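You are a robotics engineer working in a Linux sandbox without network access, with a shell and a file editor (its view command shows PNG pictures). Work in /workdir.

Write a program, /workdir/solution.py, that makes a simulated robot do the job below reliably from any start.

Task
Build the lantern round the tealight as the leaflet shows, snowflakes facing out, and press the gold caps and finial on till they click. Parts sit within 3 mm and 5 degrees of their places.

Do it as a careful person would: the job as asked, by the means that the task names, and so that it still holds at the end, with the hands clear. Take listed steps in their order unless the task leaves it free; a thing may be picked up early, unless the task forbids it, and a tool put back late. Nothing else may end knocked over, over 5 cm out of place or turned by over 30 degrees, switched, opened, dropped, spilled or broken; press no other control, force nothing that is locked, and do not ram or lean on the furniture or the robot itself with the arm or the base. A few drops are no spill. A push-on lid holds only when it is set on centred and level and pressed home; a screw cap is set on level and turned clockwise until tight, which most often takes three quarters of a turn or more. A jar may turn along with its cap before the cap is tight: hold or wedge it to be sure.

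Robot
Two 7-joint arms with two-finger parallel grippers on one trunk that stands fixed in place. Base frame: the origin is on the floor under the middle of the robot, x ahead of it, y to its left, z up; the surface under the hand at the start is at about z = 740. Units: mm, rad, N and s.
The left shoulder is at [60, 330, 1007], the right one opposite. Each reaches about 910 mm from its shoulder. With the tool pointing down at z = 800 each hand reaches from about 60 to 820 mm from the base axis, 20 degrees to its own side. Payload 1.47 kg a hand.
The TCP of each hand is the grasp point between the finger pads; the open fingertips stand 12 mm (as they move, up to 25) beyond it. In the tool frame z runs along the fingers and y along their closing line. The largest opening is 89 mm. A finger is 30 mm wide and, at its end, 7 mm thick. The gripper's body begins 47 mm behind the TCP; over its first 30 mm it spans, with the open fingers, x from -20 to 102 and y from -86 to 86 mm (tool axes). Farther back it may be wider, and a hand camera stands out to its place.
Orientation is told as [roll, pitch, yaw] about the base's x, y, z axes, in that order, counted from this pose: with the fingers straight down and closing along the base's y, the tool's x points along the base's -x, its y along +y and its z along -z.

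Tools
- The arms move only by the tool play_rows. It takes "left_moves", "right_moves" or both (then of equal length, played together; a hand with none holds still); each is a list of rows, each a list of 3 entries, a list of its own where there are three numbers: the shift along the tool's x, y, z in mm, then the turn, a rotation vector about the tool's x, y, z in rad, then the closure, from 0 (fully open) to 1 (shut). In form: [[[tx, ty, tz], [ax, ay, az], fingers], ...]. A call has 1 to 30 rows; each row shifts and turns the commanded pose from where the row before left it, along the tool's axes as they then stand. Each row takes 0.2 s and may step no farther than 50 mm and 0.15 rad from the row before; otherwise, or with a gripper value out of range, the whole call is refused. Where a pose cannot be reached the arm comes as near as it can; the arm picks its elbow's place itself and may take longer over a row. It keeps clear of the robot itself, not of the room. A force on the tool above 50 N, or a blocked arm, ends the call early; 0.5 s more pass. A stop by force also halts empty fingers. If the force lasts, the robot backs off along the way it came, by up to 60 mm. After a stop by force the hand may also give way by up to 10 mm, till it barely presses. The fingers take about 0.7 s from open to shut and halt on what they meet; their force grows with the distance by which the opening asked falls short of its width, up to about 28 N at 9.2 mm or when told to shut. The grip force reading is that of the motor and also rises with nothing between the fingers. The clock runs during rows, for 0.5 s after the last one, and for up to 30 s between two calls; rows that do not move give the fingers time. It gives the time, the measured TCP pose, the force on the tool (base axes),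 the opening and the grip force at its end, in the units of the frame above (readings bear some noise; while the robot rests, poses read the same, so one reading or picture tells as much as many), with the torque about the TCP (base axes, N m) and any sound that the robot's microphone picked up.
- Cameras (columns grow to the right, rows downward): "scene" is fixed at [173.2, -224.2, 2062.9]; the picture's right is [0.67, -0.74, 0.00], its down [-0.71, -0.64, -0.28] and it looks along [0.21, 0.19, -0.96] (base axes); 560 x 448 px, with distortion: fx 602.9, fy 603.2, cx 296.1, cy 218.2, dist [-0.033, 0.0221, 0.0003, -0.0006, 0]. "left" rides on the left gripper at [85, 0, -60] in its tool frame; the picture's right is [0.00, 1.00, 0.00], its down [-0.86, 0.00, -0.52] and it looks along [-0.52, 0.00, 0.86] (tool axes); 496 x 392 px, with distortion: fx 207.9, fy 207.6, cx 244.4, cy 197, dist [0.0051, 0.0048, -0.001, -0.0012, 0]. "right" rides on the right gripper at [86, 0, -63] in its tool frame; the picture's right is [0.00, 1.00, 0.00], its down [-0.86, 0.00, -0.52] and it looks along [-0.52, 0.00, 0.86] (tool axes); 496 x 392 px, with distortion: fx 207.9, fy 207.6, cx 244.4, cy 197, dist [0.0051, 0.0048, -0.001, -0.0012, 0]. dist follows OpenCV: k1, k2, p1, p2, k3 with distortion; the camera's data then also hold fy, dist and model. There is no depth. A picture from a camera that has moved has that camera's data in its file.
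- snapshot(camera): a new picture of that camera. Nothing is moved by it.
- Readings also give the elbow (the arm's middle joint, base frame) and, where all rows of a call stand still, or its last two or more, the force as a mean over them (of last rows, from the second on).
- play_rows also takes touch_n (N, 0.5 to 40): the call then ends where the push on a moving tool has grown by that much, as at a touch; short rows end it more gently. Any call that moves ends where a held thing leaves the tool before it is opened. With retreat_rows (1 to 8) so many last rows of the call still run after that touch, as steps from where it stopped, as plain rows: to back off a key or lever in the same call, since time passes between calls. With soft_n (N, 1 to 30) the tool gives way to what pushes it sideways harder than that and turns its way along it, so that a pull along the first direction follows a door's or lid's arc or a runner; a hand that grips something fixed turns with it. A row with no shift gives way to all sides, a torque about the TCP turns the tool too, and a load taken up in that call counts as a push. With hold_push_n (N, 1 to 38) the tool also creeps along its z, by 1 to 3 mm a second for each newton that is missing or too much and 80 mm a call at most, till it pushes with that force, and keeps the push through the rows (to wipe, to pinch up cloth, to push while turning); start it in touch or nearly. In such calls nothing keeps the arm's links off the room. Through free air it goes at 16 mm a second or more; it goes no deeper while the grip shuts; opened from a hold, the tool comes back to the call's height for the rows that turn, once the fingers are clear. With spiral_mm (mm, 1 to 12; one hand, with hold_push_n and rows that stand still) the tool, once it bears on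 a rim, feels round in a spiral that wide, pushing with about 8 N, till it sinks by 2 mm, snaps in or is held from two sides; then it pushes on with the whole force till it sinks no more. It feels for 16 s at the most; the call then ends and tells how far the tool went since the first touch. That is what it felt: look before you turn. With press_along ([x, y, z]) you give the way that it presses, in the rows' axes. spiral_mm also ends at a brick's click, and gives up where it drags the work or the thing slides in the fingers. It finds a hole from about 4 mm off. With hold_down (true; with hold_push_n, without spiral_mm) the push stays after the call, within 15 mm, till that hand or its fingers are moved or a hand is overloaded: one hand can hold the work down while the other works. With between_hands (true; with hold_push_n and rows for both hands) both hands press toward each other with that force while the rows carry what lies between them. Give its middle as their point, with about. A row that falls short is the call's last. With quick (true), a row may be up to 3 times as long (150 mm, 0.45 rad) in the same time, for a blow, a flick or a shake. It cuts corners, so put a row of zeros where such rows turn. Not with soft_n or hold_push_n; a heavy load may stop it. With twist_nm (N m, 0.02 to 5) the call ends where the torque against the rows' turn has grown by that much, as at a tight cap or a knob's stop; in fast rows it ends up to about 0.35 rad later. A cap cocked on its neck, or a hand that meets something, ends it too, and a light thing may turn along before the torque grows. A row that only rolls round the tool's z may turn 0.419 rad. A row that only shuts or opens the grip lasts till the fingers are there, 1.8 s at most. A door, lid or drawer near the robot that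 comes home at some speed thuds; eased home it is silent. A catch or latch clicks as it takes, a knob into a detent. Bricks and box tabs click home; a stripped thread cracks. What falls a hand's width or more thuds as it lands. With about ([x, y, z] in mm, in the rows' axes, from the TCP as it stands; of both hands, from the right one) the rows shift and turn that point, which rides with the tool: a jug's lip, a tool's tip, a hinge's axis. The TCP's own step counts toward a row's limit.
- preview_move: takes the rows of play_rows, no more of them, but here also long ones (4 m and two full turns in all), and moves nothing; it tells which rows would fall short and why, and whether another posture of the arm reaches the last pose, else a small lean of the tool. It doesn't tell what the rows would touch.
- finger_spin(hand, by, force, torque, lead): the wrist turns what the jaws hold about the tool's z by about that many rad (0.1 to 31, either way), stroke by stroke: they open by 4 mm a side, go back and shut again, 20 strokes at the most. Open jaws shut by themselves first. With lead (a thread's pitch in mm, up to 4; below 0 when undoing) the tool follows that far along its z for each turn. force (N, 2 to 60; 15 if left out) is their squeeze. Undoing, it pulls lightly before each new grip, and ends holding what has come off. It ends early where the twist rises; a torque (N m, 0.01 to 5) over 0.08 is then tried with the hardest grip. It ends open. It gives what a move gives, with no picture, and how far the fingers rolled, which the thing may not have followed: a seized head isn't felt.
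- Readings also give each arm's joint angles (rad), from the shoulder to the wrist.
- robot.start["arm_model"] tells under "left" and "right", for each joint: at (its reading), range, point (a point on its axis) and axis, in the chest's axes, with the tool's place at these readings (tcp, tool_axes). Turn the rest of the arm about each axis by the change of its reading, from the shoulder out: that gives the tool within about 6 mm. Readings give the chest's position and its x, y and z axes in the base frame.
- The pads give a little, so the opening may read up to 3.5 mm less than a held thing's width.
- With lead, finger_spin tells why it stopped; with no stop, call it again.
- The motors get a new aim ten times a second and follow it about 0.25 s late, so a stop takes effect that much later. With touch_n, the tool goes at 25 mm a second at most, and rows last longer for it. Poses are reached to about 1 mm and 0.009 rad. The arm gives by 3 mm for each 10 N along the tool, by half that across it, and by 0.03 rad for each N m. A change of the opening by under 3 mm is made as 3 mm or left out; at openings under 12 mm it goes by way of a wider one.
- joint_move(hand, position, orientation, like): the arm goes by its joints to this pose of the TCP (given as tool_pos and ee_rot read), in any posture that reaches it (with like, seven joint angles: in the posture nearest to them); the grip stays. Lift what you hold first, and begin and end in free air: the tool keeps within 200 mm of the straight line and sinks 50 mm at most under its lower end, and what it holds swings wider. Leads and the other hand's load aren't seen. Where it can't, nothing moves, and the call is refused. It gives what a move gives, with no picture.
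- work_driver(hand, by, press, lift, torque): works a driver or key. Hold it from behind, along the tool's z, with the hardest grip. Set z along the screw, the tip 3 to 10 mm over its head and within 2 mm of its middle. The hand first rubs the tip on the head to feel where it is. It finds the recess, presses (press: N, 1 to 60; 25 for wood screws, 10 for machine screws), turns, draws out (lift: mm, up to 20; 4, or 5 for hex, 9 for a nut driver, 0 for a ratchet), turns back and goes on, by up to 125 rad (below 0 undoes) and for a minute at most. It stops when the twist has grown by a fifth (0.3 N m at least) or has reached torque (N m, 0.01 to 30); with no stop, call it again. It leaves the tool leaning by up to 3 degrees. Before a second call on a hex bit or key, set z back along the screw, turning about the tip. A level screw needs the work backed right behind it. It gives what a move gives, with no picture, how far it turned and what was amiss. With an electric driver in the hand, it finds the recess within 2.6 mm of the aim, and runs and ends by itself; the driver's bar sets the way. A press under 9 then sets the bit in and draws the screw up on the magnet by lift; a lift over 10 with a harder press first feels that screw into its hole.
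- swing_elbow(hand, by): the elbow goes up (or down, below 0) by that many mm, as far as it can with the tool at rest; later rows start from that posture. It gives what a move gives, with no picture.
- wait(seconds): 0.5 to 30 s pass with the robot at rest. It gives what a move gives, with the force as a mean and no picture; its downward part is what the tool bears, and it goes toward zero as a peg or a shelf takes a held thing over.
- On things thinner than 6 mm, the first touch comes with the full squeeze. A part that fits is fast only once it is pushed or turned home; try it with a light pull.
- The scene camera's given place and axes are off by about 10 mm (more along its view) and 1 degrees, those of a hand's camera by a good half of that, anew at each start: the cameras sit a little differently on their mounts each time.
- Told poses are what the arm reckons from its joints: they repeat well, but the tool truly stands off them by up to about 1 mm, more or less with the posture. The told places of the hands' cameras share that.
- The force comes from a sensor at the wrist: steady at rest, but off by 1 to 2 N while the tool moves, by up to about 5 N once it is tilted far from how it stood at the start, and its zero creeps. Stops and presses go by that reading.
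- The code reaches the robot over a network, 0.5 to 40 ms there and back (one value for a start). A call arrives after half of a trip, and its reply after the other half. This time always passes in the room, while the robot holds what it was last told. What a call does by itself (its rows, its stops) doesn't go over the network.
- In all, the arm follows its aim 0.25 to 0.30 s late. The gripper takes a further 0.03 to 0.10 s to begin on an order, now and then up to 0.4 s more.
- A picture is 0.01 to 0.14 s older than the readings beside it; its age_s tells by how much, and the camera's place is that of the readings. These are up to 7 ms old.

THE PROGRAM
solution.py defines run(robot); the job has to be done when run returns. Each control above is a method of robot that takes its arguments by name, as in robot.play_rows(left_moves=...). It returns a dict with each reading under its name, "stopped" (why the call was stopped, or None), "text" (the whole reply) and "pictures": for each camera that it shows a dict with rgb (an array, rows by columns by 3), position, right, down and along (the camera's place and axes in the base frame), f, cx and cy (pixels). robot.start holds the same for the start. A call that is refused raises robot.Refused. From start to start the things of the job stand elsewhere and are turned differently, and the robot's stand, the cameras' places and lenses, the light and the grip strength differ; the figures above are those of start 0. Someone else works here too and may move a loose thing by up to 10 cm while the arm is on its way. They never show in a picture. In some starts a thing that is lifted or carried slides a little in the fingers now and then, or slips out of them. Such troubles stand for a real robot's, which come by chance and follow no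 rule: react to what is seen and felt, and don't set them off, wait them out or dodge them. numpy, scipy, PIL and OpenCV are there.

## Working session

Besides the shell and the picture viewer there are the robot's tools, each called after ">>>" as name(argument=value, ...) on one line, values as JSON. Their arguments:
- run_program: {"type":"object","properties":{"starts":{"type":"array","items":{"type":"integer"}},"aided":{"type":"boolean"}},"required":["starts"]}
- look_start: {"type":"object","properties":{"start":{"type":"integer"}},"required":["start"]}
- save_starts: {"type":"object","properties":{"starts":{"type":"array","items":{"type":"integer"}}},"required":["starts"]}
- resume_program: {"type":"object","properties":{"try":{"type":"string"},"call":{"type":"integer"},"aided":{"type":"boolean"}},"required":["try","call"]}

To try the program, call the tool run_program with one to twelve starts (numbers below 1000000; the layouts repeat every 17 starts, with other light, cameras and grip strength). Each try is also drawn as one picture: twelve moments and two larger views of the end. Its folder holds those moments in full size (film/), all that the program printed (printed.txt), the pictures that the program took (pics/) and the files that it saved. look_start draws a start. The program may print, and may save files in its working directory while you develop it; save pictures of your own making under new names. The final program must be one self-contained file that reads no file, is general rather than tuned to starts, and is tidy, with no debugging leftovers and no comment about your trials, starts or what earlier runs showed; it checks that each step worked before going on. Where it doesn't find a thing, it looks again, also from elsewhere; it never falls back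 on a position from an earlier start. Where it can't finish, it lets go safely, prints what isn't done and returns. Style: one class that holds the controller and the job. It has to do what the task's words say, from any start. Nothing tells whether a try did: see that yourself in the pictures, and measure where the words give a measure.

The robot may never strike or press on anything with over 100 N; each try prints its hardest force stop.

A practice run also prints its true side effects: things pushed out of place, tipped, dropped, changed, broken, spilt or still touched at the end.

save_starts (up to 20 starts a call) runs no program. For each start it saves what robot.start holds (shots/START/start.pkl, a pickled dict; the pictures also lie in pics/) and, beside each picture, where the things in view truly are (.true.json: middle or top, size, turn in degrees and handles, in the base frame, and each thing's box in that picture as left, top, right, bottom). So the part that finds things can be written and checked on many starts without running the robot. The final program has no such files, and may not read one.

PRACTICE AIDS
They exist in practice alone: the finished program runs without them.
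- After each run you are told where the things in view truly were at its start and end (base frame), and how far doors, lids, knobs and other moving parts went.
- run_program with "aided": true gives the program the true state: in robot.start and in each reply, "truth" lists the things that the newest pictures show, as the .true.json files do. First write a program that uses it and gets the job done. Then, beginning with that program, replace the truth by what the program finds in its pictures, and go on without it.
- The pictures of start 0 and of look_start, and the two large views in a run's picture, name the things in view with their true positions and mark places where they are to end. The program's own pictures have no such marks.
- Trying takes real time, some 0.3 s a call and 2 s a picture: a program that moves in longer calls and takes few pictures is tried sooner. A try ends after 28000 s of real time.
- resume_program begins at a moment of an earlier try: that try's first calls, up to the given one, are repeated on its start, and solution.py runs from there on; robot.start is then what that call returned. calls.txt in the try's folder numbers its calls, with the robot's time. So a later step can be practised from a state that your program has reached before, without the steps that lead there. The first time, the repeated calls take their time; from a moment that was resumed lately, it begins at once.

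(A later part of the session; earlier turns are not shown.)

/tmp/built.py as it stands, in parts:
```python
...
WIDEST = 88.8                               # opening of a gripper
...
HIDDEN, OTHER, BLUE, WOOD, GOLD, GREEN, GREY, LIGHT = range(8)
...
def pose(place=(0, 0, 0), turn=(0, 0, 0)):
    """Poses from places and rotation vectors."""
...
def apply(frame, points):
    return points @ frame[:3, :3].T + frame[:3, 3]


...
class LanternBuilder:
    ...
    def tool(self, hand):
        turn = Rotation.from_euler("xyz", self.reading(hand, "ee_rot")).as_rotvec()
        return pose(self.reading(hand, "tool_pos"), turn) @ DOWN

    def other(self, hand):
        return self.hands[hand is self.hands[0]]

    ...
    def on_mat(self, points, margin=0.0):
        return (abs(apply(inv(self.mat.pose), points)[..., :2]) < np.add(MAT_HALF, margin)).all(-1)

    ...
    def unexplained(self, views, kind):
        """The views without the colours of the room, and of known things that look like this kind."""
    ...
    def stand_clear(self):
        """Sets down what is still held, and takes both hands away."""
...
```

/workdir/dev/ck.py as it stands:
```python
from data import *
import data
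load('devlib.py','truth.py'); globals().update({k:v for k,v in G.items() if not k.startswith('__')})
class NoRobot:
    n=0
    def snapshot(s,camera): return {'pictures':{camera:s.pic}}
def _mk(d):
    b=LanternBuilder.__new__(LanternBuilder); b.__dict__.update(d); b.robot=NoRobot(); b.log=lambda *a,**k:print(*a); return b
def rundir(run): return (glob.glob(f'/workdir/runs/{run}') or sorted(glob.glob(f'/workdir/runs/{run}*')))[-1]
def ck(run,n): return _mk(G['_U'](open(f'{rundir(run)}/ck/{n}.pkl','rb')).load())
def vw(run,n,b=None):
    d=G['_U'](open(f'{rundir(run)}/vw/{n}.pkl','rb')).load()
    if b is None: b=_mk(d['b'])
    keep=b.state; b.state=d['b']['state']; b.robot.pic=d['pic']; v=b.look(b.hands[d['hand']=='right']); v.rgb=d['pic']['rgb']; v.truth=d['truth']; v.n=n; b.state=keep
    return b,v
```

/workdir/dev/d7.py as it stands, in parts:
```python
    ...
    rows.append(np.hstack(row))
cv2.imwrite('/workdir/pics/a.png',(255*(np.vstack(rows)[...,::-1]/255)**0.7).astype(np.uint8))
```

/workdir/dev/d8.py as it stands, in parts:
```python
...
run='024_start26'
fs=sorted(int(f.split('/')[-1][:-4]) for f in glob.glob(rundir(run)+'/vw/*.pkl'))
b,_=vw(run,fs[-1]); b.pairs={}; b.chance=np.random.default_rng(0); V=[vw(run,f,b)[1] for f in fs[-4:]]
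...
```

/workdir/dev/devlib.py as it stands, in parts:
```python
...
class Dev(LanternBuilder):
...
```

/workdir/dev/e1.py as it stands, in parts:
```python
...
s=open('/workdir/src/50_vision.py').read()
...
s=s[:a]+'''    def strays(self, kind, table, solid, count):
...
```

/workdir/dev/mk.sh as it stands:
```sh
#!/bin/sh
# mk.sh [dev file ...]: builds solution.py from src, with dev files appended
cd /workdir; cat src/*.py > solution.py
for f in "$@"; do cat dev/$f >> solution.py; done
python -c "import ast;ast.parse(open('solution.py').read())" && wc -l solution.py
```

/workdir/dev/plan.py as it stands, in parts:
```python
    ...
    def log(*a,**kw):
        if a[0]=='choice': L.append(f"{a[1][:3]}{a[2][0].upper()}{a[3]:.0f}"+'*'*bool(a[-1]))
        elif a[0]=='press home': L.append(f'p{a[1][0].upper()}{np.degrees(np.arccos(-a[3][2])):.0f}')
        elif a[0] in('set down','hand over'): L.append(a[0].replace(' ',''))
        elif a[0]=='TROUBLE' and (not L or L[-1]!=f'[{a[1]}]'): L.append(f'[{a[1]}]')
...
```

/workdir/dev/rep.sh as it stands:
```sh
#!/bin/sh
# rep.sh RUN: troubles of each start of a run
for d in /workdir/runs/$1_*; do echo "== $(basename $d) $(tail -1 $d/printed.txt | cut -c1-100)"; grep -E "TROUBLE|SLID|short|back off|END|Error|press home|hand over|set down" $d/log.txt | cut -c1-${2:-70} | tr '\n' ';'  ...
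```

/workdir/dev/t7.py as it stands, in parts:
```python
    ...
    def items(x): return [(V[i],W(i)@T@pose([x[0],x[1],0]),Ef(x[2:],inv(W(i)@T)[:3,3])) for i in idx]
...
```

```bash
cd /workdir/dev
cat > drops.py <<'E'
DROP={'tealight':1,'post':3,'panel':4,'crown frame':1,'cap':2,'roof':1,'finial':1}
class Dropper(Dev):
    def move(s,hand,path,stride=45.0,**g):
        if not hasattr(s,'todo'):
            s.todo=dict(DROP); s.rng=np.random.default_rng(int(abs(s.hands[0].camera.pose[0,3])*1e6)%100000); s.armed=True
        p=hand.part
        if p and s.armed and s.todo[p.kind.name]>0 and stride==45.0 and len(path)>4 and not s.other(hand).part:
            s.todo[p.kind.name]-=1; s.armed=False
            k=int(s.rng.integers(1,len(path)+2))
            poses=[hand.aim]+list(path[:k])+[path[min(k,len(path)-1)]]*0
            Dev.move(s,hand,list(path[:max(1,k-1)]))
            hand.closure=1-(hand.width+8)/WIDEST
            Dev.move(s,hand,[hand.aim]*3); hand.closure=1.0
            s.log('DROPPED',p.kind.name,apply(s.tool(hand)@hand.hold,p.kind.middle))
            return Dev.move(s,hand,[hand.aim]*3)
        return Dev.move(s,hand,path,stride,**g)
    def install(s,kind,seat):
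        s.armed=True
        try: Dev.install(s,kind,seat)
        except Trouble as t:
            s.log('GAVE UP',t); s.stand_clear(); raise
def run(robot):
    b=Dropper(robot)
    try: b.run()
    except Exception: b.log(traceback.format_exc()); raise
    b.log('END',f"t{b.state['time']:.0f} real{_time.time()-b.t0:.0f}")
E
sed -i 's/press home|hand over/DROPPED|GAVE|nudge|felt|press home|hand over/' rep.sh
(python plan.py 1 9 2 > /tmp/p1.txt 2>&1 & python plan.py 11 0 8 > /tmp/p2.txt 2>&1; wait); cat /tmp/p1.txt /tmp/p2.txt | cut -c1-330; cd ..; sh dev/mk.sh devlib.py drops.py
```

```text
1 teaR2 posR1 posR1 posR0 posR0 panR2 ~ panR4 panL14* handover panR8* croR1 capR3 pR0 capR2 pR0 capR3 pR0 capR3 pR0 rooR1 finR37* setdown finL10 pR0 t559 cpu46
9 teaR7 posR1 posR1 posR0 posR1 panL10* handover panR2 panL6 panL7* croR2 capR4 pR10 capR3 pR0 capR3 pR0 capR9 pR0 rooR0 finR8 pR0 t547 cpu37
2 teaL6 posL1 posR1 posR0 posR0 panR1 panR1 panL1 panL1 croR2 capR3 pR0 capR3 pR0 capR4 pR0 capR11 pR0 rooR0 finR35* setdown finR8 pR0 t522 cpu39
11 teaR2 posR1 posR1 posR0 posR1 panL10* handover panL2 panL4* panL6* croR2 capR4 pR10 capR3 pR0 capR3 pR0 capL12 pR0 rooR0 finR35* setdown finR8 pR6 t575 cpu42
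0 teaL2 posL0 posL0 posL1 posL1 panL0 panL1 panL0 panL1 croR2 capR4 pR0 capR4 pR0 capL7 pL0 capL36* setdown capL7 pR0 rooR0 finR9 pL0 t547 cpu42
8 teaL6 posL0 posR1 posR0 posR0 panR1 panL1 panL1 panL1 croR2 capL3 pL0 capR4 pR0 capR3 pR0 capR10* pR0 rooR0 finL35* setdown finR9 pR0 t557 cpu42
2082 solution.py
```

>>> run_program(starts=[0,3,5,12])

```text
start 0: the program crashed; ended at 183 s after 91 calls; force stops 0; side effects: lantern base is still touched; picture: runs/025_start0/film.png
truly, at the start (base frame, mm): battery tealight middle [392.0, -3.0, 765.0], turned -79.0 degrees; grooved post middle [405.0, 280.0, 798.0], turned -90.0 degrees; snowflake panel middle [539.0, 255.0, 798.0], turned -90.0 degrees; grooved post middle [405.0, 225.0, 798.0], turned -90.0 degrees; snowflake panel middle [539.0, 140.0, 798.0], turned -90.0 degrees; grooved post middle [405.0, 170.0, 798.0], turned -90.0 degrees; snowflake panel middle [629.0, 255.0, 798.0], turned -90.0 degrees; grooved post middle [405.0, 115.0, 798.0], turned -90.0 degrees; snowflake panel middle [629.0, 140.0, 798.0], turned -90.0 degrees; crown frame middle [605.0, -180.0, 759.0], turned -90.0 degrees; lantern roof middle [605.0, -310.0, 774.0], turned -90.0 degrees; corner cap middle [409.0, -353.0, 756.0], turned 128.0 degrees; corner cap middle [698.0, -123.0, 748.0], turned -25.0 degrees; corner cap middle [341.0, -117.0, 748.0], turned -80.0 degrees; corner cap middle [395.0, -305.0, 756.0], turned -90.0 degrees; pointed finial middle [451.0, -303.0, 758.0], turned 38.0 degrees
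truly, at the end (base frame, mm): battery tealight middle [392.0, -3.0, 765.0], turned -79.0 degrees; grooved post middle [405.0, 280.0, 798.0], turned -90.0 degrees; snowflake panel middle [539.0, 255.0, 798.0], turned -90.0 degrees; grooved post middle [405.0, 225.0, 798.0], turned -90.0 degrees; snowflake panel middle [539.0, 140.0, 798.0], turned -90.0 degrees; grooved post middle [405.0, 170.0, 798.0], turned -90.0 degrees; snowflake panel middle [629.0, 255.0, 798.0], turned -90.0 degrees; grooved post middle [405.0, 115.0, 798.0], turned -90.0 degrees; snowflake panel middle [629.0, 140.0, 798.0], turned -90.0 degrees; crown frame middle [605.0, -180.0, 759.0], turned -90.0 degrees; lantern roof middle [605.0, -310.0, 774.0], turned -90.0 degrees; corner cap middle [409.0, -353.0, 756.0], turned 128.0 degrees; corner cap middle [698.0, -123.0, 748.0], turned -25.0 degrees; corner cap middle [341.0, -117.0, 748.0], turned -80.0 degrees; corner cap middle [395.0, -305.0, 756.0], turned -90.0 degrees; pointed finial middle [452.0, -305.0, 758.0], turned -49.0 degrees
Traceback (most recent call last):
  File "solution.py", line 2080, in run
    try: b.run()
         ~~~~~^^
  File "solution.py", line 1982, in run
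    self.build()
    ~~~~~~~~~~^^
  File "solution.py", line 1953, in build
    self.pull_base()
    ~~~~~~~~~~~~~~^^
  File "solution.py", line 1927, in pull_base
    self.move(hand, [shifts[-1] @ hand.aim], 3, touch_n=15)
    ~~~~~~~~~^^^^^^^^^^^^^^^^^^^^^^^^^^^^^^^^^^^^^^^^^^^^^^
  File "solution.py", line 2063, in move
    if p and s.armed and s.todo[p.kind.name]>0 and stride==45.0 and len(path)>4 and not s.other(hand).part:
                         ~~~~~~^^^^^^^^^^^^^
KeyError: 'base'

start 3: the program crashed; ended at 314 s after 146 calls; force stops 0; side effects: lantern base is still touched; picture: runs/025_start3/film.png
truly, at the start (base frame, mm): battery tealight middle [358.0, -98.0, 765.0], turned -105.0 degrees; grooved post middle [355.0, 180.0, 798.0], turned -90.0 degrees; snowflake panel middle [489.0, 155.0, 798.0], turned -90.0 degrees; grooved post middle [355.0, 125.0, 798.0], turned -90.0 degrees; snowflake panel middle [489.0, 40.0, 798.0], turned -90.0 degrees; grooved post middle [355.0, 70.0, 798.0], turned -90.0 degrees; snowflake panel middle [579.0, 155.0, 798.0], turned -90.0 degrees; grooved post middle [355.0, 15.0, 798.0], turned -90.0 degrees; snowflake panel middle [579.0, 40.0, 798.0], turned -90.0 degrees; crown frame middle [538.0, -285.0, 759.0], turned -174.0 degrees; lantern roof middle [555.0, -410.0, 774.0], turned -90.0 degrees; corner cap middle [320.0, 21.0, 756.0], turned 150.0 degrees; corner cap middle [427.0, -270.0, 756.0], turned -11.0 degrees; corner cap middle [319.0, -334.0, 756.0], turned 103.0 degrees; corner cap middle [345.0, -405.0, 756.0], turned -90.0 degrees; pointed finial middle [601.0, -49.0, 758.0], turned -165.0 degrees
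truly, at the end (base frame, mm): battery tealight middle [358.0, -98.0, 765.0], turned -105.0 degrees; grooved post middle [355.0, 180.0, 798.0], turned -90.0 degrees; snowflake panel middle [489.0, 155.0, 798.0], turned -90.0 degrees; grooved post middle [355.0, 125.0, 798.0], turned -90.0 degrees; snowflake panel middle [489.0, 40.0, 798.0], turned -90.0 degrees; grooved post middle [355.0, 70.0, 798.0], turned -90.0 degrees; snowflake panel middle [579.0, 155.0, 798.0], turned -90.0 degrees; grooved post middle [355.0, 15.0, 798.0], turned -90.0 degrees; snowflake panel middle [579.0, 40.0, 798.0], turned -90.0 degrees; crown frame middle [538.0, -285.0, 759.0], turned -174.0 degrees; lantern roof middle [555.0, -410.0, 774.0], turned -90.0 degrees; corner cap middle [320.0, 21.0, 756.0], turned 150.0 degrees; corner cap middle [427.0, -270.0, 756.0], turned -11.0 degrees; pointed finial middle [602.0, -51.0, 758.0], turned -75.0 degrees; lantern base middle [510.0, -120.0, 814.0], turned -90.0 degrees; blue project board middle [470.0, -120.0, 752.0], turned -90.0 degrees
Traceback (most recent call last):
  File "solution.py", line 2080, in run
    try: b.run()
         ~~~~~^^
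  File "solution.py", line 1982, in run
    self.build()
    ~~~~~~~~~~^^
  File "solution.py", line 1953, in build
    self.pull_base()
    ~~~~~~~~~~~~~~^^
  File "solution.py", line 1927, in pull_base
    self.move(hand, [shifts[-1] @ hand.aim], 3, touch_n=15)
    ~~~~~~~~~^^^^^^^^^^^^^^^^^^^^^^^^^^^^^^^^^^^^^^^^^^^^^^
  File "solution.py", line 2063, in move
    if p and s.armed and s.todo[p.kind.name]>0 and stride==45.0 and len(path)>4 and not s.other(hand).part:
                         ~~~~~~^^^^^^^^^^^^^
KeyError: 'base'

start 5: the program ran to its end; ended at 1341 s after 607 calls; force stops 0; side effects: none; picture: runs/025_start5/film.png
truly, at the start (base frame, mm): battery tealight middle [385.0, -112.0, 765.0], turned 111.0 degrees; grooved post middle [405.0, 230.0, 798.0], turned -90.0 degrees; snowflake panel middle [539.0, 205.0, 798.0], turned -90.0 degrees; grooved post middle [405.0, 175.0, 798.0], turned -90.0 degrees; snowflake panel middle [539.0, 90.0, 798.0], turned -90.0 degrees; grooved post middle [405.0, 120.0, 798.0], turned -90.0 degrees; snowflake panel middle [629.0, 205.0, 798.0], turned -90.0 degrees; grooved post middle [405.0, 65.0, 798.0], turned -90.0 degrees; snowflake panel middle [629.0, 90.0, 798.0], turned -90.0 degrees; crown frame middle [638.0, -211.0, 756.0], turned 95.0 degrees; lantern roof middle [605.0, -360.0, 774.0], turned -90.0 degrees; corner cap middle [435.0, -155.0, 756.0], turned 110.0 degrees; corner cap middle [420.0, -274.0, 756.0], turned 127.0 degrees; corner cap middle [361.0, -384.0, 756.0], turned 0.0 degrees; corner cap middle [395.0, -355.0, 756.0], turned -90.0 degrees; pointed finial middle [489.0, -235.0, 758.0], turned -27.0 degrees
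truly, at the end (base frame, mm): snowflake panel middle [539.0, 205.0, 798.0], turned -90.0 degrees; snowflake panel middle [539.0, 90.0, 798.0], turned -90.0 degrees; grooved post middle [329.0, 55.0, 749.0], turned -6.0 degrees; snowflake panel middle [629.0, 90.0, 798.0], turned -90.0 degrees; corner cap middle [435.0, -155.0, 756.0], turned 110.0 degrees; corner cap middle [420.0, -274.0, 756.0], turned 127.0 degrees; corner cap middle [361.0, -384.0, 756.0], turned 0.0 degrees; corner cap middle [395.0, -355.0, 756.0], turned -90.0 degrees
Not finished: a post cannot be taken hold of where it is seen. Not in place: post, panel, panel, panel, panel, crown frame, cap, cap, cap, cap, roof, finial.

start 12: the program ran to its end; ended at 1826 s after 870 calls; force stops 0; side effects: none; picture: runs/025_start12/film.png
truly, at the start (base frame, mm): battery tealight middle [436.0, 44.0, 765.0], turned 67.0 degrees; grooved post middle [455.0, 280.0, 798.0], turned -90.0 degrees; snowflake panel middle [589.0, 255.0, 798.0], turned -90.0 degrees; grooved post middle [455.0, 225.0, 798.0], turned -90.0 degrees; snowflake panel middle [589.0, 140.0, 798.0], turned -90.0 degrees; grooved post middle [455.0, 170.0, 798.0], turned -90.0 degrees; snowflake panel middle [679.0, 255.0, 798.0], turned -90.0 degrees; grooved post middle [455.0, 115.0, 798.0], turned -90.0 degrees; snowflake panel middle [679.0, 140.0, 798.0], turned -90.0 degrees; crown frame middle [665.0, -179.0, 759.0], turned -26.0 degrees; lantern roof middle [655.0, -310.0, 774.0], turned -90.0 degrees; corner cap middle [514.0, 159.0, 756.0], turned -177.0 degrees; corner cap middle [500.0, -130.0, 756.0], turned -99.0 degrees; corner cap middle [525.0, -357.0, 756.0], turned 10.0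 degrees; corner cap middle [445.0, -305.0, 756.0], turned -90.0 degrees; pointed finial middle [406.0, -270.0, 758.0], turned -53.0 degrees
truly, at the end (base frame, mm): battery tealight middle [475.0, 30.0, 765.0], turned 83.0 degrees; grooved post middle [565.0, -66.0, 815.0], turned -90.0 degrees; snowflake panel middle [656.0, -19.0, 815.0], turned 90.0 degrees; grooved post middle [657.0, -65.0, 815.0], turned -89.0 degrees; snowflake panel middle [611.0, -66.0, 815.0], turned 1.0 degrees; grooved post middle [656.0, 27.0, 815.0], turned -89.0 degrees; snowflake panel middle [610.0, 26.0, 815.0], turned -179.0 degrees; grooved post middle [563.0, 26.0, 815.0], turned -89.0 degrees; snowflake panel middle [687.0, 152.0, 765.0], turned -90.0 degrees; lantern roof middle [655.0, -310.0, 774.0], turned -90.0 degrees; corner cap middle [514.0, 159.0, 756.0], turned -177.0 degrees; corner cap middle [500.0, -130.0, 756.0], turned -99.0 degrees; corner cap middle [525.0, -357.0, 756.0], turned 10.0 degrees; corner cap middle [445.0, -305.0, 756.0], turned -90.0 degrees; pointed finial middle [408.0, -268.0, 758.0], turned 34.0 degrees
Not finished: no panel is to be found. Not in place: panel, crown frame, cap, cap, cap, cap, roof, finial.
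```

```bash
cd /workdir; sed -i "s/s.todo\[p.kind.name\]>0/s.todo.get(p.kind.name,0)>0/" dev/drops.py; for s in 5 12; do echo "=== $s"; grep -E "TROUBLE|DROPPED|GAVE|nudge|felt|hand over|set down|choice|CK|found|short|at seat.* 0\.[6-9]" runs/025_start$s/log.txt | awk '$1>85' | cut -c1-110; done
```

```text
=== 5
91 DROPPED tealight [540.9 -54.  866.1]
92 TROUBLE the tealight slipped out of the fingers
101 at seat tealight 0.69 [ 0.4 -0.4 -9. ] [0.57, 0.41]
101 == CK tealight t200 real195
108 at seat tealight 0.79 [ 0.7 -0.9 -6.1] [0.72, 0.61]
108 choice post right 0.50 [405.2 229.6 748.3] z [-0. -0. -1.] 
118 DROPPED post [ 606.1 -116.5  947.3]
119 TROUBLE the post slipped out of the fingers
127 at seat post 0.84 [0.2 0.2 1.1] [0.84, 0.73]
127 == CK post t249 real257
127 choice post right 0.65 [405.  174.5 748.2] z [ 0. -0. -1.] 
136 DROPPED post [606.2 -23.5 957.9]
137 TROUBLE the post slipped out of the fingers
145 at seat post 0.81 [-0.3 -0.   1.2] [0.81, 0.79]
145 == CK post t279 real293
145 choice post right 0.35 [404.5  64.7 748.3] z [-0.  0. -1.] 
154 DROPPED post [470.  -19.5 937.5]
155 TROUBLE the post slipped out of the fingers
163 found post [470.6 -19.8 748. ] 1.37 0.82 0.82
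163 choice post right 0.52 [404.7 119.7 748.2] z [ 0.  0. -1.] 
171 TROUBLE the post slipped out of the fingers
188 TROUBLE a post cannot be taken hold of where it is seen
196 at seat post 0.38 [-0.2 -0.3  0.6] [0.43, 0.37]
203 found post [732.6 -17.3 740.1] 0.98 0.57 0.23
209 found post [452.5 -23.7 748.1] 0.84 0.43 0.37
218 TROUBLE a post cannot be taken hold of where it is seen
226 at seat post 0.39 [1.6 0.  0.6] [0.43, 0.4]
234 TROUBLE a post cannot be taken hold of where it is seen
242 found post [730.6 -16.9 739.9] 1.23 0.81 0.81
242 choice post left 0.80 [470.6 -19.8 748. ] z [-0. -0. -1.] 
258 == CK post t540 real629
258 choice post left 1.23 [730.6 -16.9 739.9] z [ 0.1 -0.2 -1. ] 
261 TROUBLE the post was not where it had been seen
322 nudge right 7.77 [366.3  67.1 751.3] [-69.3 -28.7   0. ] [ 0.2 -0.5 -0.8]
328 TROUBLE a post cannot be taken hold of where it is seen
338 found post [704.6 -19.8 740.1] 1.09 0.66 0.66
338 choice post right 1.59 [704.6 -19.8 740.1] z [ 0.2  0.1 -1. ] 
343 TROUBLE the post was not where it had been seen
351 found post [ 495.3 -149.8  748. ] 1.31 0.88 0.88
351 choice post left 1.86 [ 495.3 -149.8  748. ] z [-0.  0. -1.] 
356 TROUBLE the post was not where it had been seen
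373 found post [228.9 306.1 740.1] 0.81 0.35 0.24
382 TROUBLE a post cannot be taken hold of where it is seen
391 at seat post 0.52 [0.7 0.6 1.2] [0.53, 0.51]
462 TROUBLE a post cannot be taken hold of where it is seen
533 TROUBLE a post cannot be taken hold of where it is seen
605 TROUBLE a post cannot be taken hold of where it is seen
605 GAVE UP a post cannot be taken hold of where it is seen
=== 12
92 DROPPED tealight [473.5  30.  842. ]
93 TROUBLE the tealight slipped out of the fingers
102 at seat tealight 0.87 [-0.8 -0.2 -9. ] [0.45, 0.37]
102 == CK tealight t217 real217
109 at seat tealight 0.84 [-0.4 -0.5 -5.6] [0.81, 0.66]
109 choice post right 1.00 [454.6 170.3 748. ] z [ 0.3 -0.  -1. ] 
118 DROPPED post [547.9 119.3 935.9]
119 TROUBLE the post slipped out of the fingers
129 at seat post 0.29 [0.8 0.8 1. ] [0.31, 0.33]
137 nudge right 3.36 [534.6  57.5 756.5] [ 0. 55.  0.] [ 0.6 -0.  -0.8]
144 TROUBLE a post cannot be taken hold of where it is seen
153 at seat post 0.29 [ 1.   0.6 -1. ] [0.31, 0.28]
153 at seat post 0.33 [0.2 0.9 2.2] [0.35, 0.37]
153 at seat post 0.47 [2.  0.2 0.6] [0.47, 0.45]
153 at seat post 0.31 [ 0.8 -0.5  2.5] [0.31, 0.33]
161 choice post left 16.77 [531.2  45.8 756.8] z [ 0. -0. -1.] detour
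168 hand over left 1.00 [386.   91.  991.6] [-0.1 -0.2  1. ]
190 == CK post t427 real492
190 choice post right 0.28 [454.6 224.9 747.9] z [-0. -0. -1.] 
200 DROPPED post [655.9 -64.5 958.7]
201 TROUBLE the post slipped out of the fingers
209 at seat post 0.92 [0.9 0.1 1.3] [0.92, 0.88]
209 == CK post t459 real526
209 choice post right 0.49 [454.7 115.2 748. ] z [-0.  0. -1.] 
218 DROPPED post [544.   12.3 998.3]
219 TROUBLE the post slipped out of the fingers
228 at seat post 0.30 [ 0.7  2.5 -0.2] [0.29, 0.28]
238 choice post right 16.36 [512.4 -64.4 756.7] z [ 0.  0. -1.] detour
246 hand over right 0.42 [480.   44.6 924.6] [0.  0.7 0.7]
267 == CK post t585 real697
267 choice post left 0.38 [454.7 279.9 748. ] z [-0. -0. -1.] 
289 == CK post t620 real752
296 at seat post 0.86 [-0.2  0.2  1.2] [0.86, 0.79]
296 at seat post 0.91 [-0.2 -0.1  1.1] [0.91, 0.83]
296 at seat post 0.85 [-0.1 -0.1  1.1] [0.85, 0.78]
296 at seat post 0.92 [ 0.  -0.1  1.2] [0.92, 0.77]
296 choice panel left 1.42 [587.8 254.8 747.6] z [ 0.   0.2 -1. ] 
307 DROPPED panel [655.9 -19.  951.9]
308 TROUBLE the panel slipped out of the fingers
317 at seat panel 0.39 [ 0.6  0.2 -0.8] [0.29, 0.43]
317 at seat panel 0.88 [-0.3  0.  -0.2] [0.88, 0.73]
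317 == CK panel t684 real822
317 choice panel left 1.52 [588.3 140.8 748. ] z [ 0.  -0.2 -1. ] 
327 DROPPED panel [603.5  79.2 966.8]
328 TROUBLE the panel slipped out of the fingers
355 choice panel right 16.03 [607.1  82.4 781.2] z [ 0.9 -0.2 -0.4] detour
364 hand over right 0.95 [ 380.   122.6 1066.1] [ 0.  -0.9 -0.5]
394 == CK panel t852 real1055
394 choice panel left 0.31 [678.7 255.3 747.4] z [ 0. -0. -1.] 
403 DROPPED panel [619.   44.2 961.7]
404 TROUBLE the panel slipped out of the fingers
420 choice panel right 13.51 [652.9  71.8 781.3] z [ 0.7 -0.3 -0.6] detour
431 hand over right 0.44 [ 421.8  107.4 1040.8] [-0.8 -0.5 -0. ]
460 == CK panel t981 real1224
460 choice panel left 0.45 [678.6 139.9 747.1] z [ 0. -0. -1.] 
472 DROPPED panel [640.3 152.  926.9]
473 TROUBLE the panel slipped out of the fingers
531 found panel [637.5 151.  747.4] 1.19 0.41 0.28
537 found panel [673.6 186.2 747.8] 1.03 0.36 0.34
543 found panel [636.3 182.7 747.5] 1.00 0.36 0.28
594 found panel [673.  186.7 747.8] 1.02 0.39 0.42
600 found panel [636.5 151.1 747.7] 1.00 0.37 0.30
606 found panel [674.6 160.1 747.6] 0.97 0.37 0.32
630 TROUBLE no panel is to be found
656 found panel [638.8 148.5 747.6] 1.20 0.44 0.30
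662 found panel [660.6 164.5 747.6] 1.05 0.41 0.28
668 found panel [676.5 184.3 747.5] 1.04 0.39 0.26
712 found panel [631.7 150.1 747.7] 1.04 0.41 0.32
718 found panel [673.2 186.9 747.8] 0.99 0.36 0.36
724 found panel [674.7 159.5 747.4] 0.96 0.36 0.31
749 TROUBLE no panel is to be found
768 at seat panel 0.32 [0.1 0.1 0.9] [0.36, 0.37]
775 found panel [636.9 151.2 747.4] 1.16 0.42 0.34
781 found panel [675.3 187.4 747.9] 1.03 0.37 0.35
787 found panel [666.6 160.9 747.5] 1.02 0.38 0.30
838 found panel [636.5 151.7 747.7] 1.05 0.42 0.34
844 found panel [675.3 186.4 747.3] 0.99 0.37 0.26
868 TROUBLE no panel is to be found
868 GAVE UP no panel is to be found
```

```bash
cd /workdir/dev; cat > mv.py <<'E'
# mv.py RUN a b [cols] [kind]: montage of the saved views in a call range (with unexplained colours of a kind tinted)
from ck import *
import sys
run,a,z=sys.argv[1],int(sys.argv[2]),int(sys.argv[3]); cols=int(sys.argv[4]) if len(sys.argv)>4 else 4
fs=[n for n in sorted(int(f.split('/')[-1][:-4]) for f in glob.glob(rundir(run)+'/vw/*.pkl')) if a<=n<=z]
ims=[]
for n in fs:
    b,v=vw(run,n); im=(255*(v.rgb/255)**0.8).astype(np.uint8)
    if len(sys.argv)>5:
        kind=G['_KINDS'][sys.argv[5]]; u=b.unexplained([v],kind)[0].colours
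        im[np.isin(u,kind.colours)]=(255,0,255); im[u==HIDDEN]//=3
    cv2.putText(im,str(n),(4,18),0,0.6,(255,255,0),2); ims.append(cv2.resize(im,None,fx=.75,fy=.75,interpolation=cv2.INTER_AREA))
ims+=[ims[0]*0]*(-len(ims)%cols)
cv2.imwrite('/workdir/pics/a.png',np.vstack([np.hstack(ims[i:i+cols]) for i in range(0,len(ims),cols)])[...,::-1])
E
python mv.py 025_start5 172 245 5; awk '$1>=171 && $1<=242' ../runs/025_start5/log.txt | grep -v "at seat" | grep identify | awk '$5+0>0 || 1' | cut -c1-70 | grep -vE "identify \[ *(51[0-9]|60[0-9])\.[0-9] +-(11|2)[0-9]" | head -40
```

```text
180 identify [513.  -24.4 823.8] pos1/87:0.43
180 identify [ 514.  -116.6  816.6] pos0/174:0.37
180 identify [379.7  75.1 756.4] pos90/56:0.67 pos92/-123:0.54 pos98/-
180 identify [232.5 -88.8 749.5] pos95/96:0.41 pos84/-83:0.41 pos86/85
180 identify [559.5 186.  922.3] pos92/84:0.48 pos92/84:0.48 pos83/116
180 identify [548.7 251.  923.6] pos86/-103:0.48 pos101/28:0.43 pos88/
180 identify [784.8 398.  895.3] pos18/1:0.22 pos163/-179:0.20 pos163/
180 identify [780.  387.3 855.7] pos73/179:0.61 pos73/-169:0.59 pos107
180 identify [224.7  -3.5 757.1] pos58/73:0.07 pos10/134:0.02
180 identify [562.4 187.7 921.5] pos92/84:0.48 pos96/-70:0.31 pos96/-4
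188 identify [379.5  76.2 756.9] pos90/-124:0.65 pos90/56:0.64 pos90/5
188 identify [373.5  76.7 752.5] pos89/-123:0.68 pos89/-124:0.66 pos89
188 identify [367.   71.8 746.5] pos88/-123:0.70 pos88/-123:0.70 pos88
188 identify [368.6  74.3 746.4] pos88/-123:0.72 pos88/-123:0.72 pos88
188 identify [369.4  74.8 747.5] pos89/-123:0.72 pos88/-123:0.72 pos91
209 identify [381.7  76.4 759.1] pos90/-124:0.57 pos85/59:0.49 pos96/-
209 identify [805.6 343.6 816.6] pos88/-100:0.57 pos88/103:0.56 pos98/
209 identify [804.5 377.8 833.5] pos141/-90:0.22 pos167/-180:0.21 pos1
209 identify [776.4 390.5 830.6] pos77/-177:0.61 pos78/159:0.60 pos102
209 identify [792.5 392.  876.7] pos166/10:0.18 pos168/157:0.12 pos169
209 identify [ 240.2 -181.9  744.6] pos91/-91:0.43 pos93/94:0.43 pos90
209 identify [ 238.3 -121.9  743.2] pos88/-88:0.42 pos89/-88:0.41 pos8
209 identify [327.8  22.2 777.2] pos26/172:0.37 pos44/-169:0.33 pos153
218 identify [380.9  76.4 759.4] pos90/56:0.57 pos90/-124:0.56 pos90/-
218 identify [378.7  74.9 757.4] pos90/56:0.64 pos90/56:0.62 pos90/56:
218 identify [375.3  79.5 753. ] pos91/57:0.66 pos91/57:0.66 pos90/56:
218 identify [371.8  79.1 746.8] pos91/57:0.71 pos91/57:0.69 pos90/56:
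218 identify [370.9  77.7 747. ] pos91/57:0.72 pos91/57:0.72 pos91/57:
226 identify [380.6  73.  759.2] pos92/-122:0.47 pos84/-117:0.41 pos92
226 identify [361.6 151.4 928.2] pos93/41:0.19 pos90/44:0.17 pos93/68:
226 identify [217.7  49.8 744.9] pos109/-109:0.29 pos76/76:0.23 pos94/
226 identify [389.  173.  927.9] pos97/-117:0.15 pos93/-112:0.13 pos95
226 identify [234.4  61.7 764.2] pos66/-64:0.22 pos69/64:0.10 pos73/10
226 identify [224.5 203.6 745. ] pos92/-92:0.36 pos87/-87:0.35 pos82/8
226 identify [426.4 174.4 909.4] pos60/149:0.16 pos96/-111:0.15 pos122
226 identify [378.   74.1 756.4] pos90/56:0.71 pos90/56:0.69 pos90/-12
234 identify [379.   75.4 757.5] pos90/56:0.65 pos90/56:0.65 pos90/-12
234 identify [374.9  78.4 753.6] pos91/57:0.68 pos92/57:0.65 pos91/57:
234 identify [370.8  78.2 746.2] pos90/56:0.72 pos90/56:0.71 pos90/56:
234 identify [368.8  79.7 740.8] pos90/56:0.72 pos90/56:0.72 pos90/56:
```

View /workdir/pics/a.png

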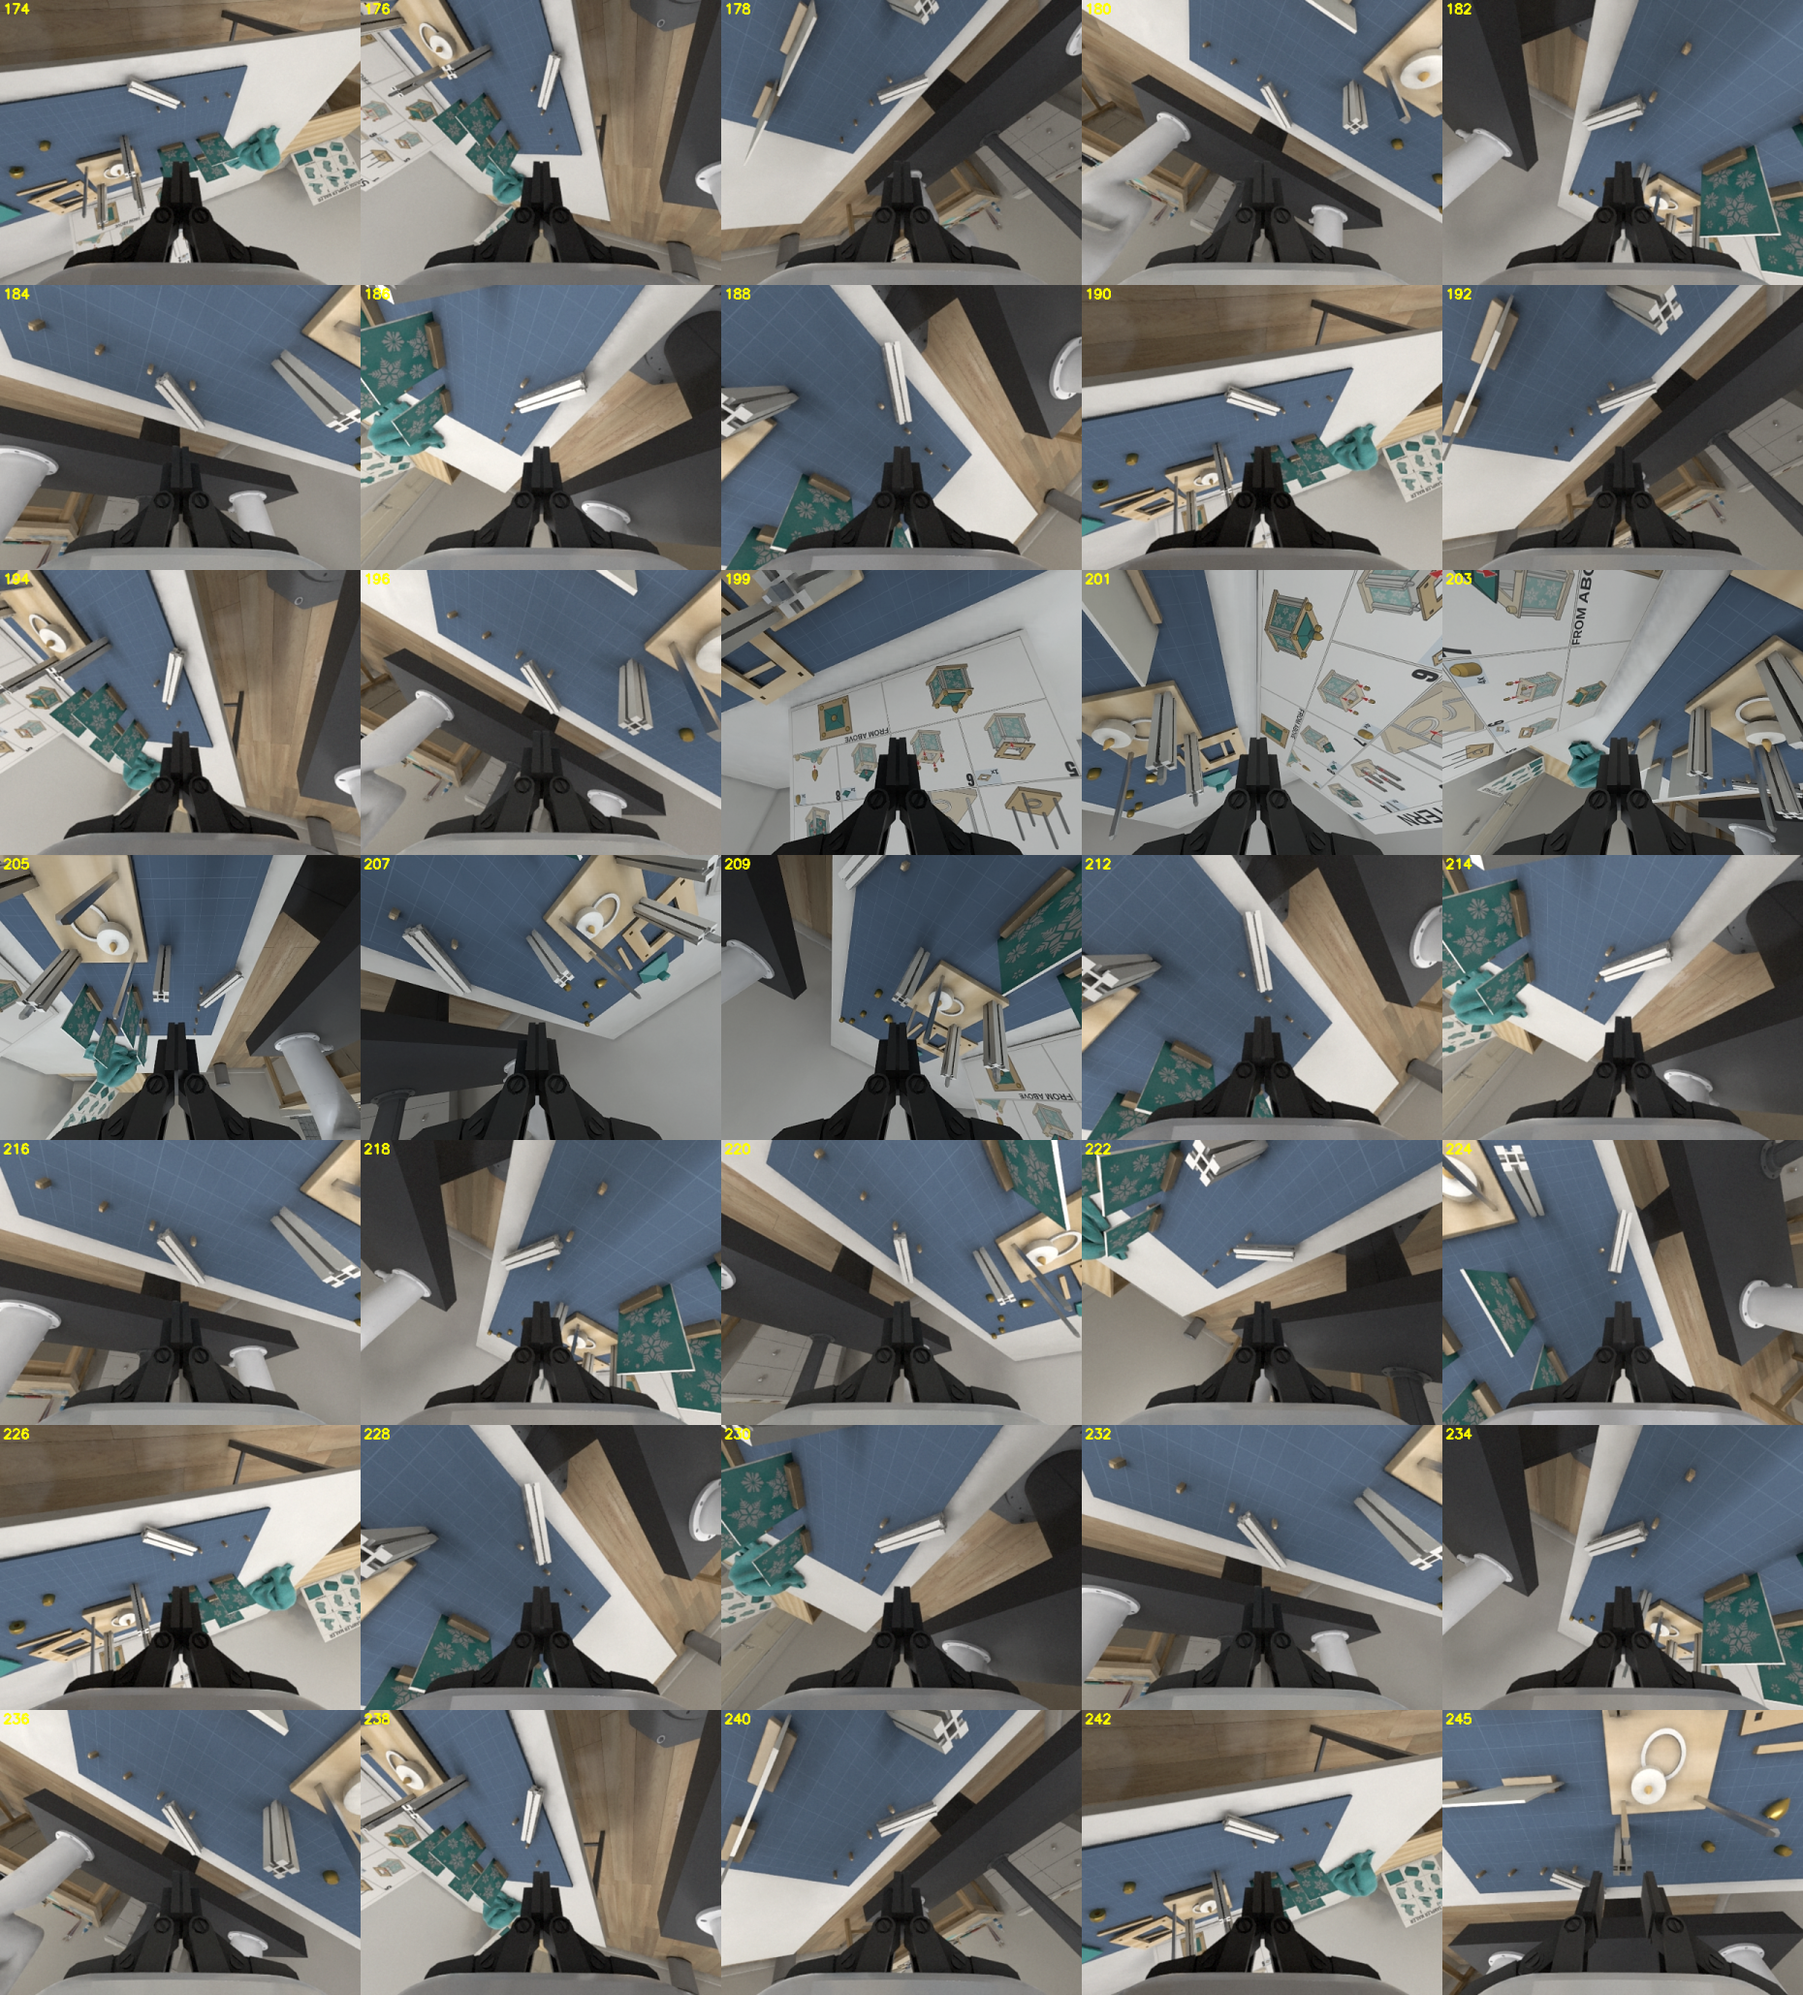

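```bash
cd /workdir/dev; python mv.py 025_start12 474 502 4 panel; awk '$1>=473 && $1<=525' ../runs/025_start12/log.txt | grep -E "identify" | cut -c1-75 | head -24
```

```text
481 identify [564.4 -19.6 813.9] pan0/53:0.25
481 identify [564.8 -19.8 817.3] pan1/-6:0.30
481 identify [565.1 -20.3 821.4] pan1/-33:0.31
481 identify [733.5 159.2 766.2] pan154/41:0.41 pan83/-93:0.39 pan80/91:0.3
481 identify [643.  150.  773.8] pan94/90:0.36 pan150/53:0.31 pan82/-100:0.
481 identify [711.9 145.8 757. ] pan85/159:0.43 pan56/-151:0.36 pan71/-85:0
481 identify [667.2 133.9 790.2] pan77/11:0.41 pan94/-4:0.37 pan94/-29:0.30
481 identify [310.5  23.1 751.7] pan70/13:0.37 pan96/6:0.22 pan93/13:0.19 p
481 identify [ 475.3 -469.1  850.7] pan84/155:0.36 pan164/-43:0.24 pan43/-1
481 identify [ 326.5 -447.2  760.7] pan83/-82:0.44 pan108/111:0.43 pan97/34
481 identify [674.7 172.  794.2] pan153/87:0.37 pan84/-8:0.35 pan150/66:0.3
489 identify [732.2 157.4 764.8] pan156/38:0.26 pan156/38:0.26 pan101/-82:0
489 identify [727.6 152.2 759.6] pan167/-1:0.44 pan164/1:0.42 pan164/32:0.3
489 identify [727.6 152.3 759.3] pan166/-1:0.44 pan167/-1:0.44 pan167/-1:0.
489 identify [727.6 152.2 759.6] pan167/-1:0.44 pan168/-2:0.44 pan167/-1:0.
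489 identify [727.6 152.3 759.3] pan166/-1:0.44 pan166/-1:0.44 pan89/-90:0.
497 identify [ 328.9 -444.5  767.8] pan88/-90:0.39 pan88/-90:0.39 pan50/-17
497 identify [ 329.4 -442.5  768.5] pan90/-90:0.42 pan90/-90:0.42 pan90/-90
497 identify [ 329.5 -440.5  768.7] pan90/-90:0.42 pan90/-90:0.42 pan90/-90
497 identify [ 329.5 -440.   768.6] pan90/-90:0.42 pan90/-90:0.42 pan90/-90
497 identify [ 329.4 -441.9  768.4] pan90/-90:0.41 pan90/-90:0.41 pan54/180
505 identify [712.1 145.9 756.6] pan85/159:0.31 pan85/159:0.31 pan50/-106:0
505 identify [713.6 144.1 752. ] pan87/161:0.38 pan88/156:0.37 pan81/161:0.
505 identify [715.  149.5 752.5] pan90/164:0.39 pan87/161:0.39 pan88/161:0.
```

View /workdir/pics/a.png

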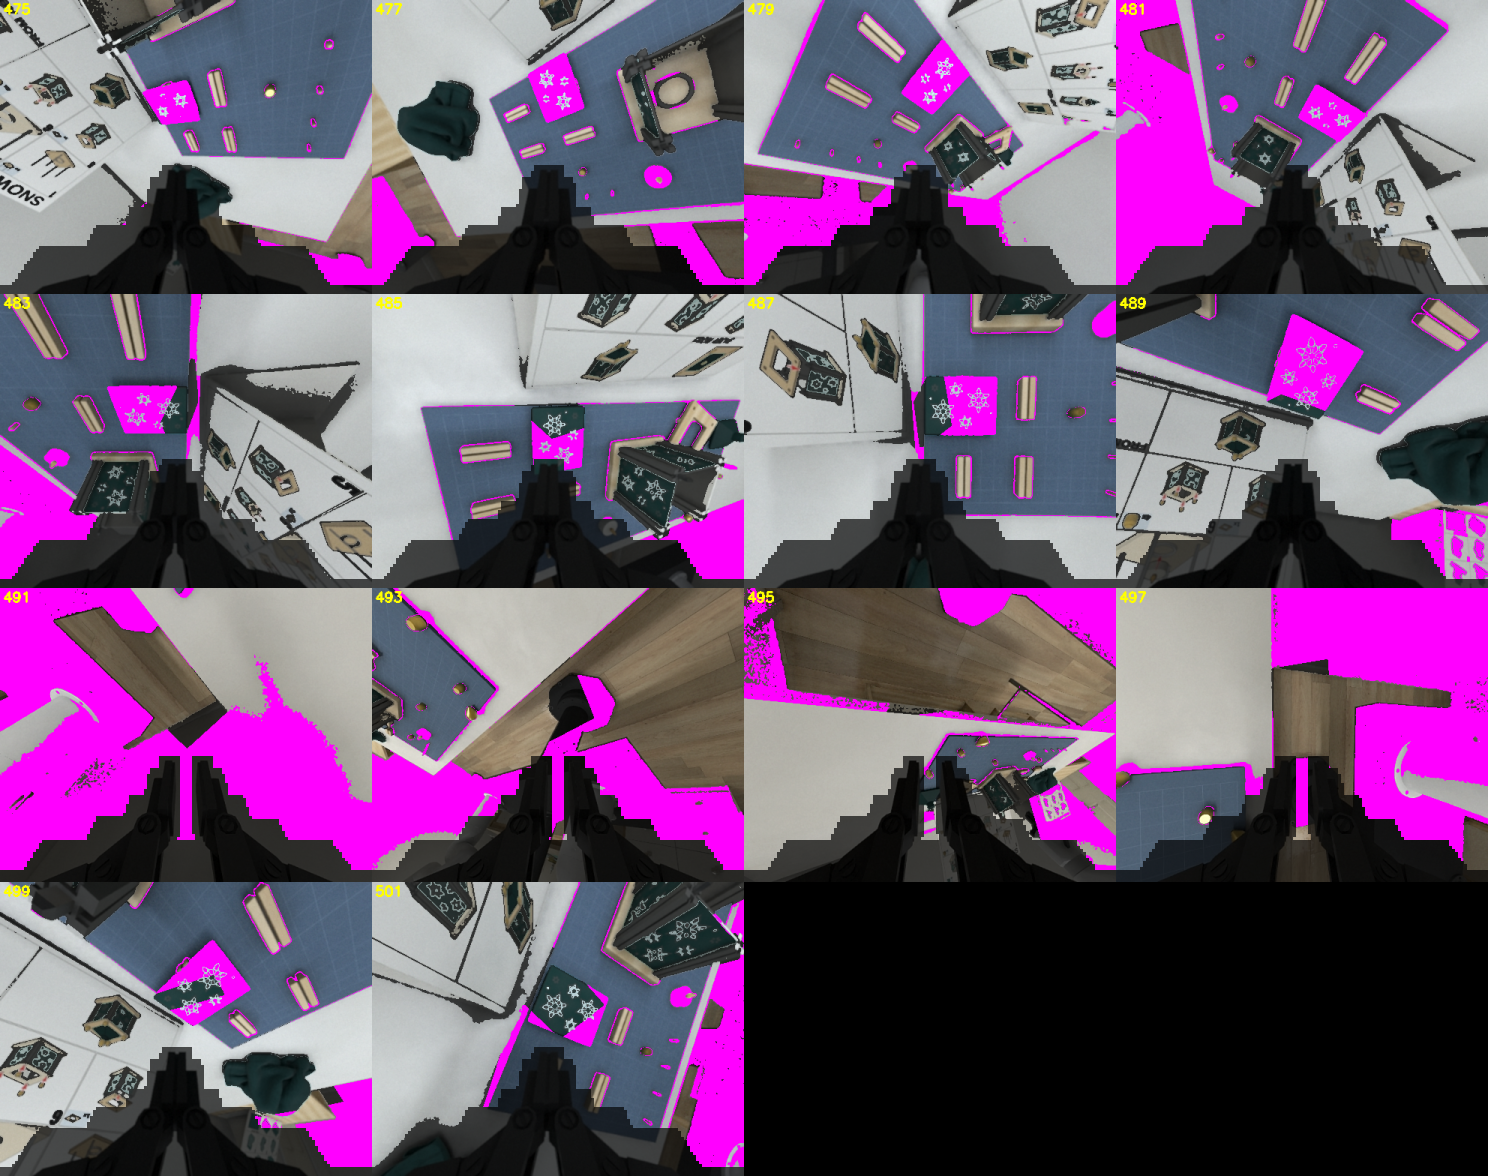

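```bash
cd /workdir; cat runs/02[234]*/log.txt | grep "at seat" | tr -d '[],' | sed 's/crown frame/frame/' | awk '$5>0.5 && $8<5 {print $4,$5,$6,$7,$8}' | python -c "
import sys,numpy as np,collections
D=collections.defaultdict(list)
for l in sys.stdin:
    a=l.split(); D[a[0]].append(list(map(float,a[1:])))
for k,v in D.items():
    v=np.array(v); print(k,len(v),'score',np.percentile(v[:,0],[0,10,50]).round(2),'xy',abs(v[:,1:3]).max(),'z',np.percentile(v[:,3],[0,10,50,90,100]).round(1))
"; cd dev; cat > d9.py <<'E'
from ck import *
b,v=vw('025_start5',322); print(b.mat.pose[:3,3],b.on_mat(np.array([[366,67,751.],[300,40,751]])))
E
ls ../runs/025_start5/vw | sort -n | awk -F. '$1>300 && $1<340' | tr '\n' ' '; python d9.py
```

```text
tealight 10 score [0.89 0.89 0.93] xy 1.1 z [-2.  -0.5  0.2  1.   1. ]
post 40 score [0.72 0.78 0.85] xy 0.8 z [0.7 0.9 1.1 1.3 1.5]
panel 42 score [0.65 0.72 0.88] xy 6.2 z [-0.4 -0.2  0.4  1.5  3.6]
frame 7 score [0.88 0.89 0.95] xy 0.7 z [1.1 1.1 1.1 1.3 1.4]
cap 20 score [0.76 0.9  1.  ] xy 0.5 z [0.9 1.1 1.4 1.7 2. ]
roof 5 score [0.75 0.77 0.8 ] xy 1.2 z [1.5 1.5 1.7 1.9 1.9]
finial 4 score [0.91 0.91 0.92] xy 1.6 z [0.8 0.8 1.  1.3 1.3]
302.pkl 304.pkl 307.pkl 309.pkl 311.pkl 313.pkl 316.pkl 318.pkl 320.pkl 322.pkl 331.pkl 333.pkl 336.pkl 338.pkl [520.  -70.4 740. ] [ True False]
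```

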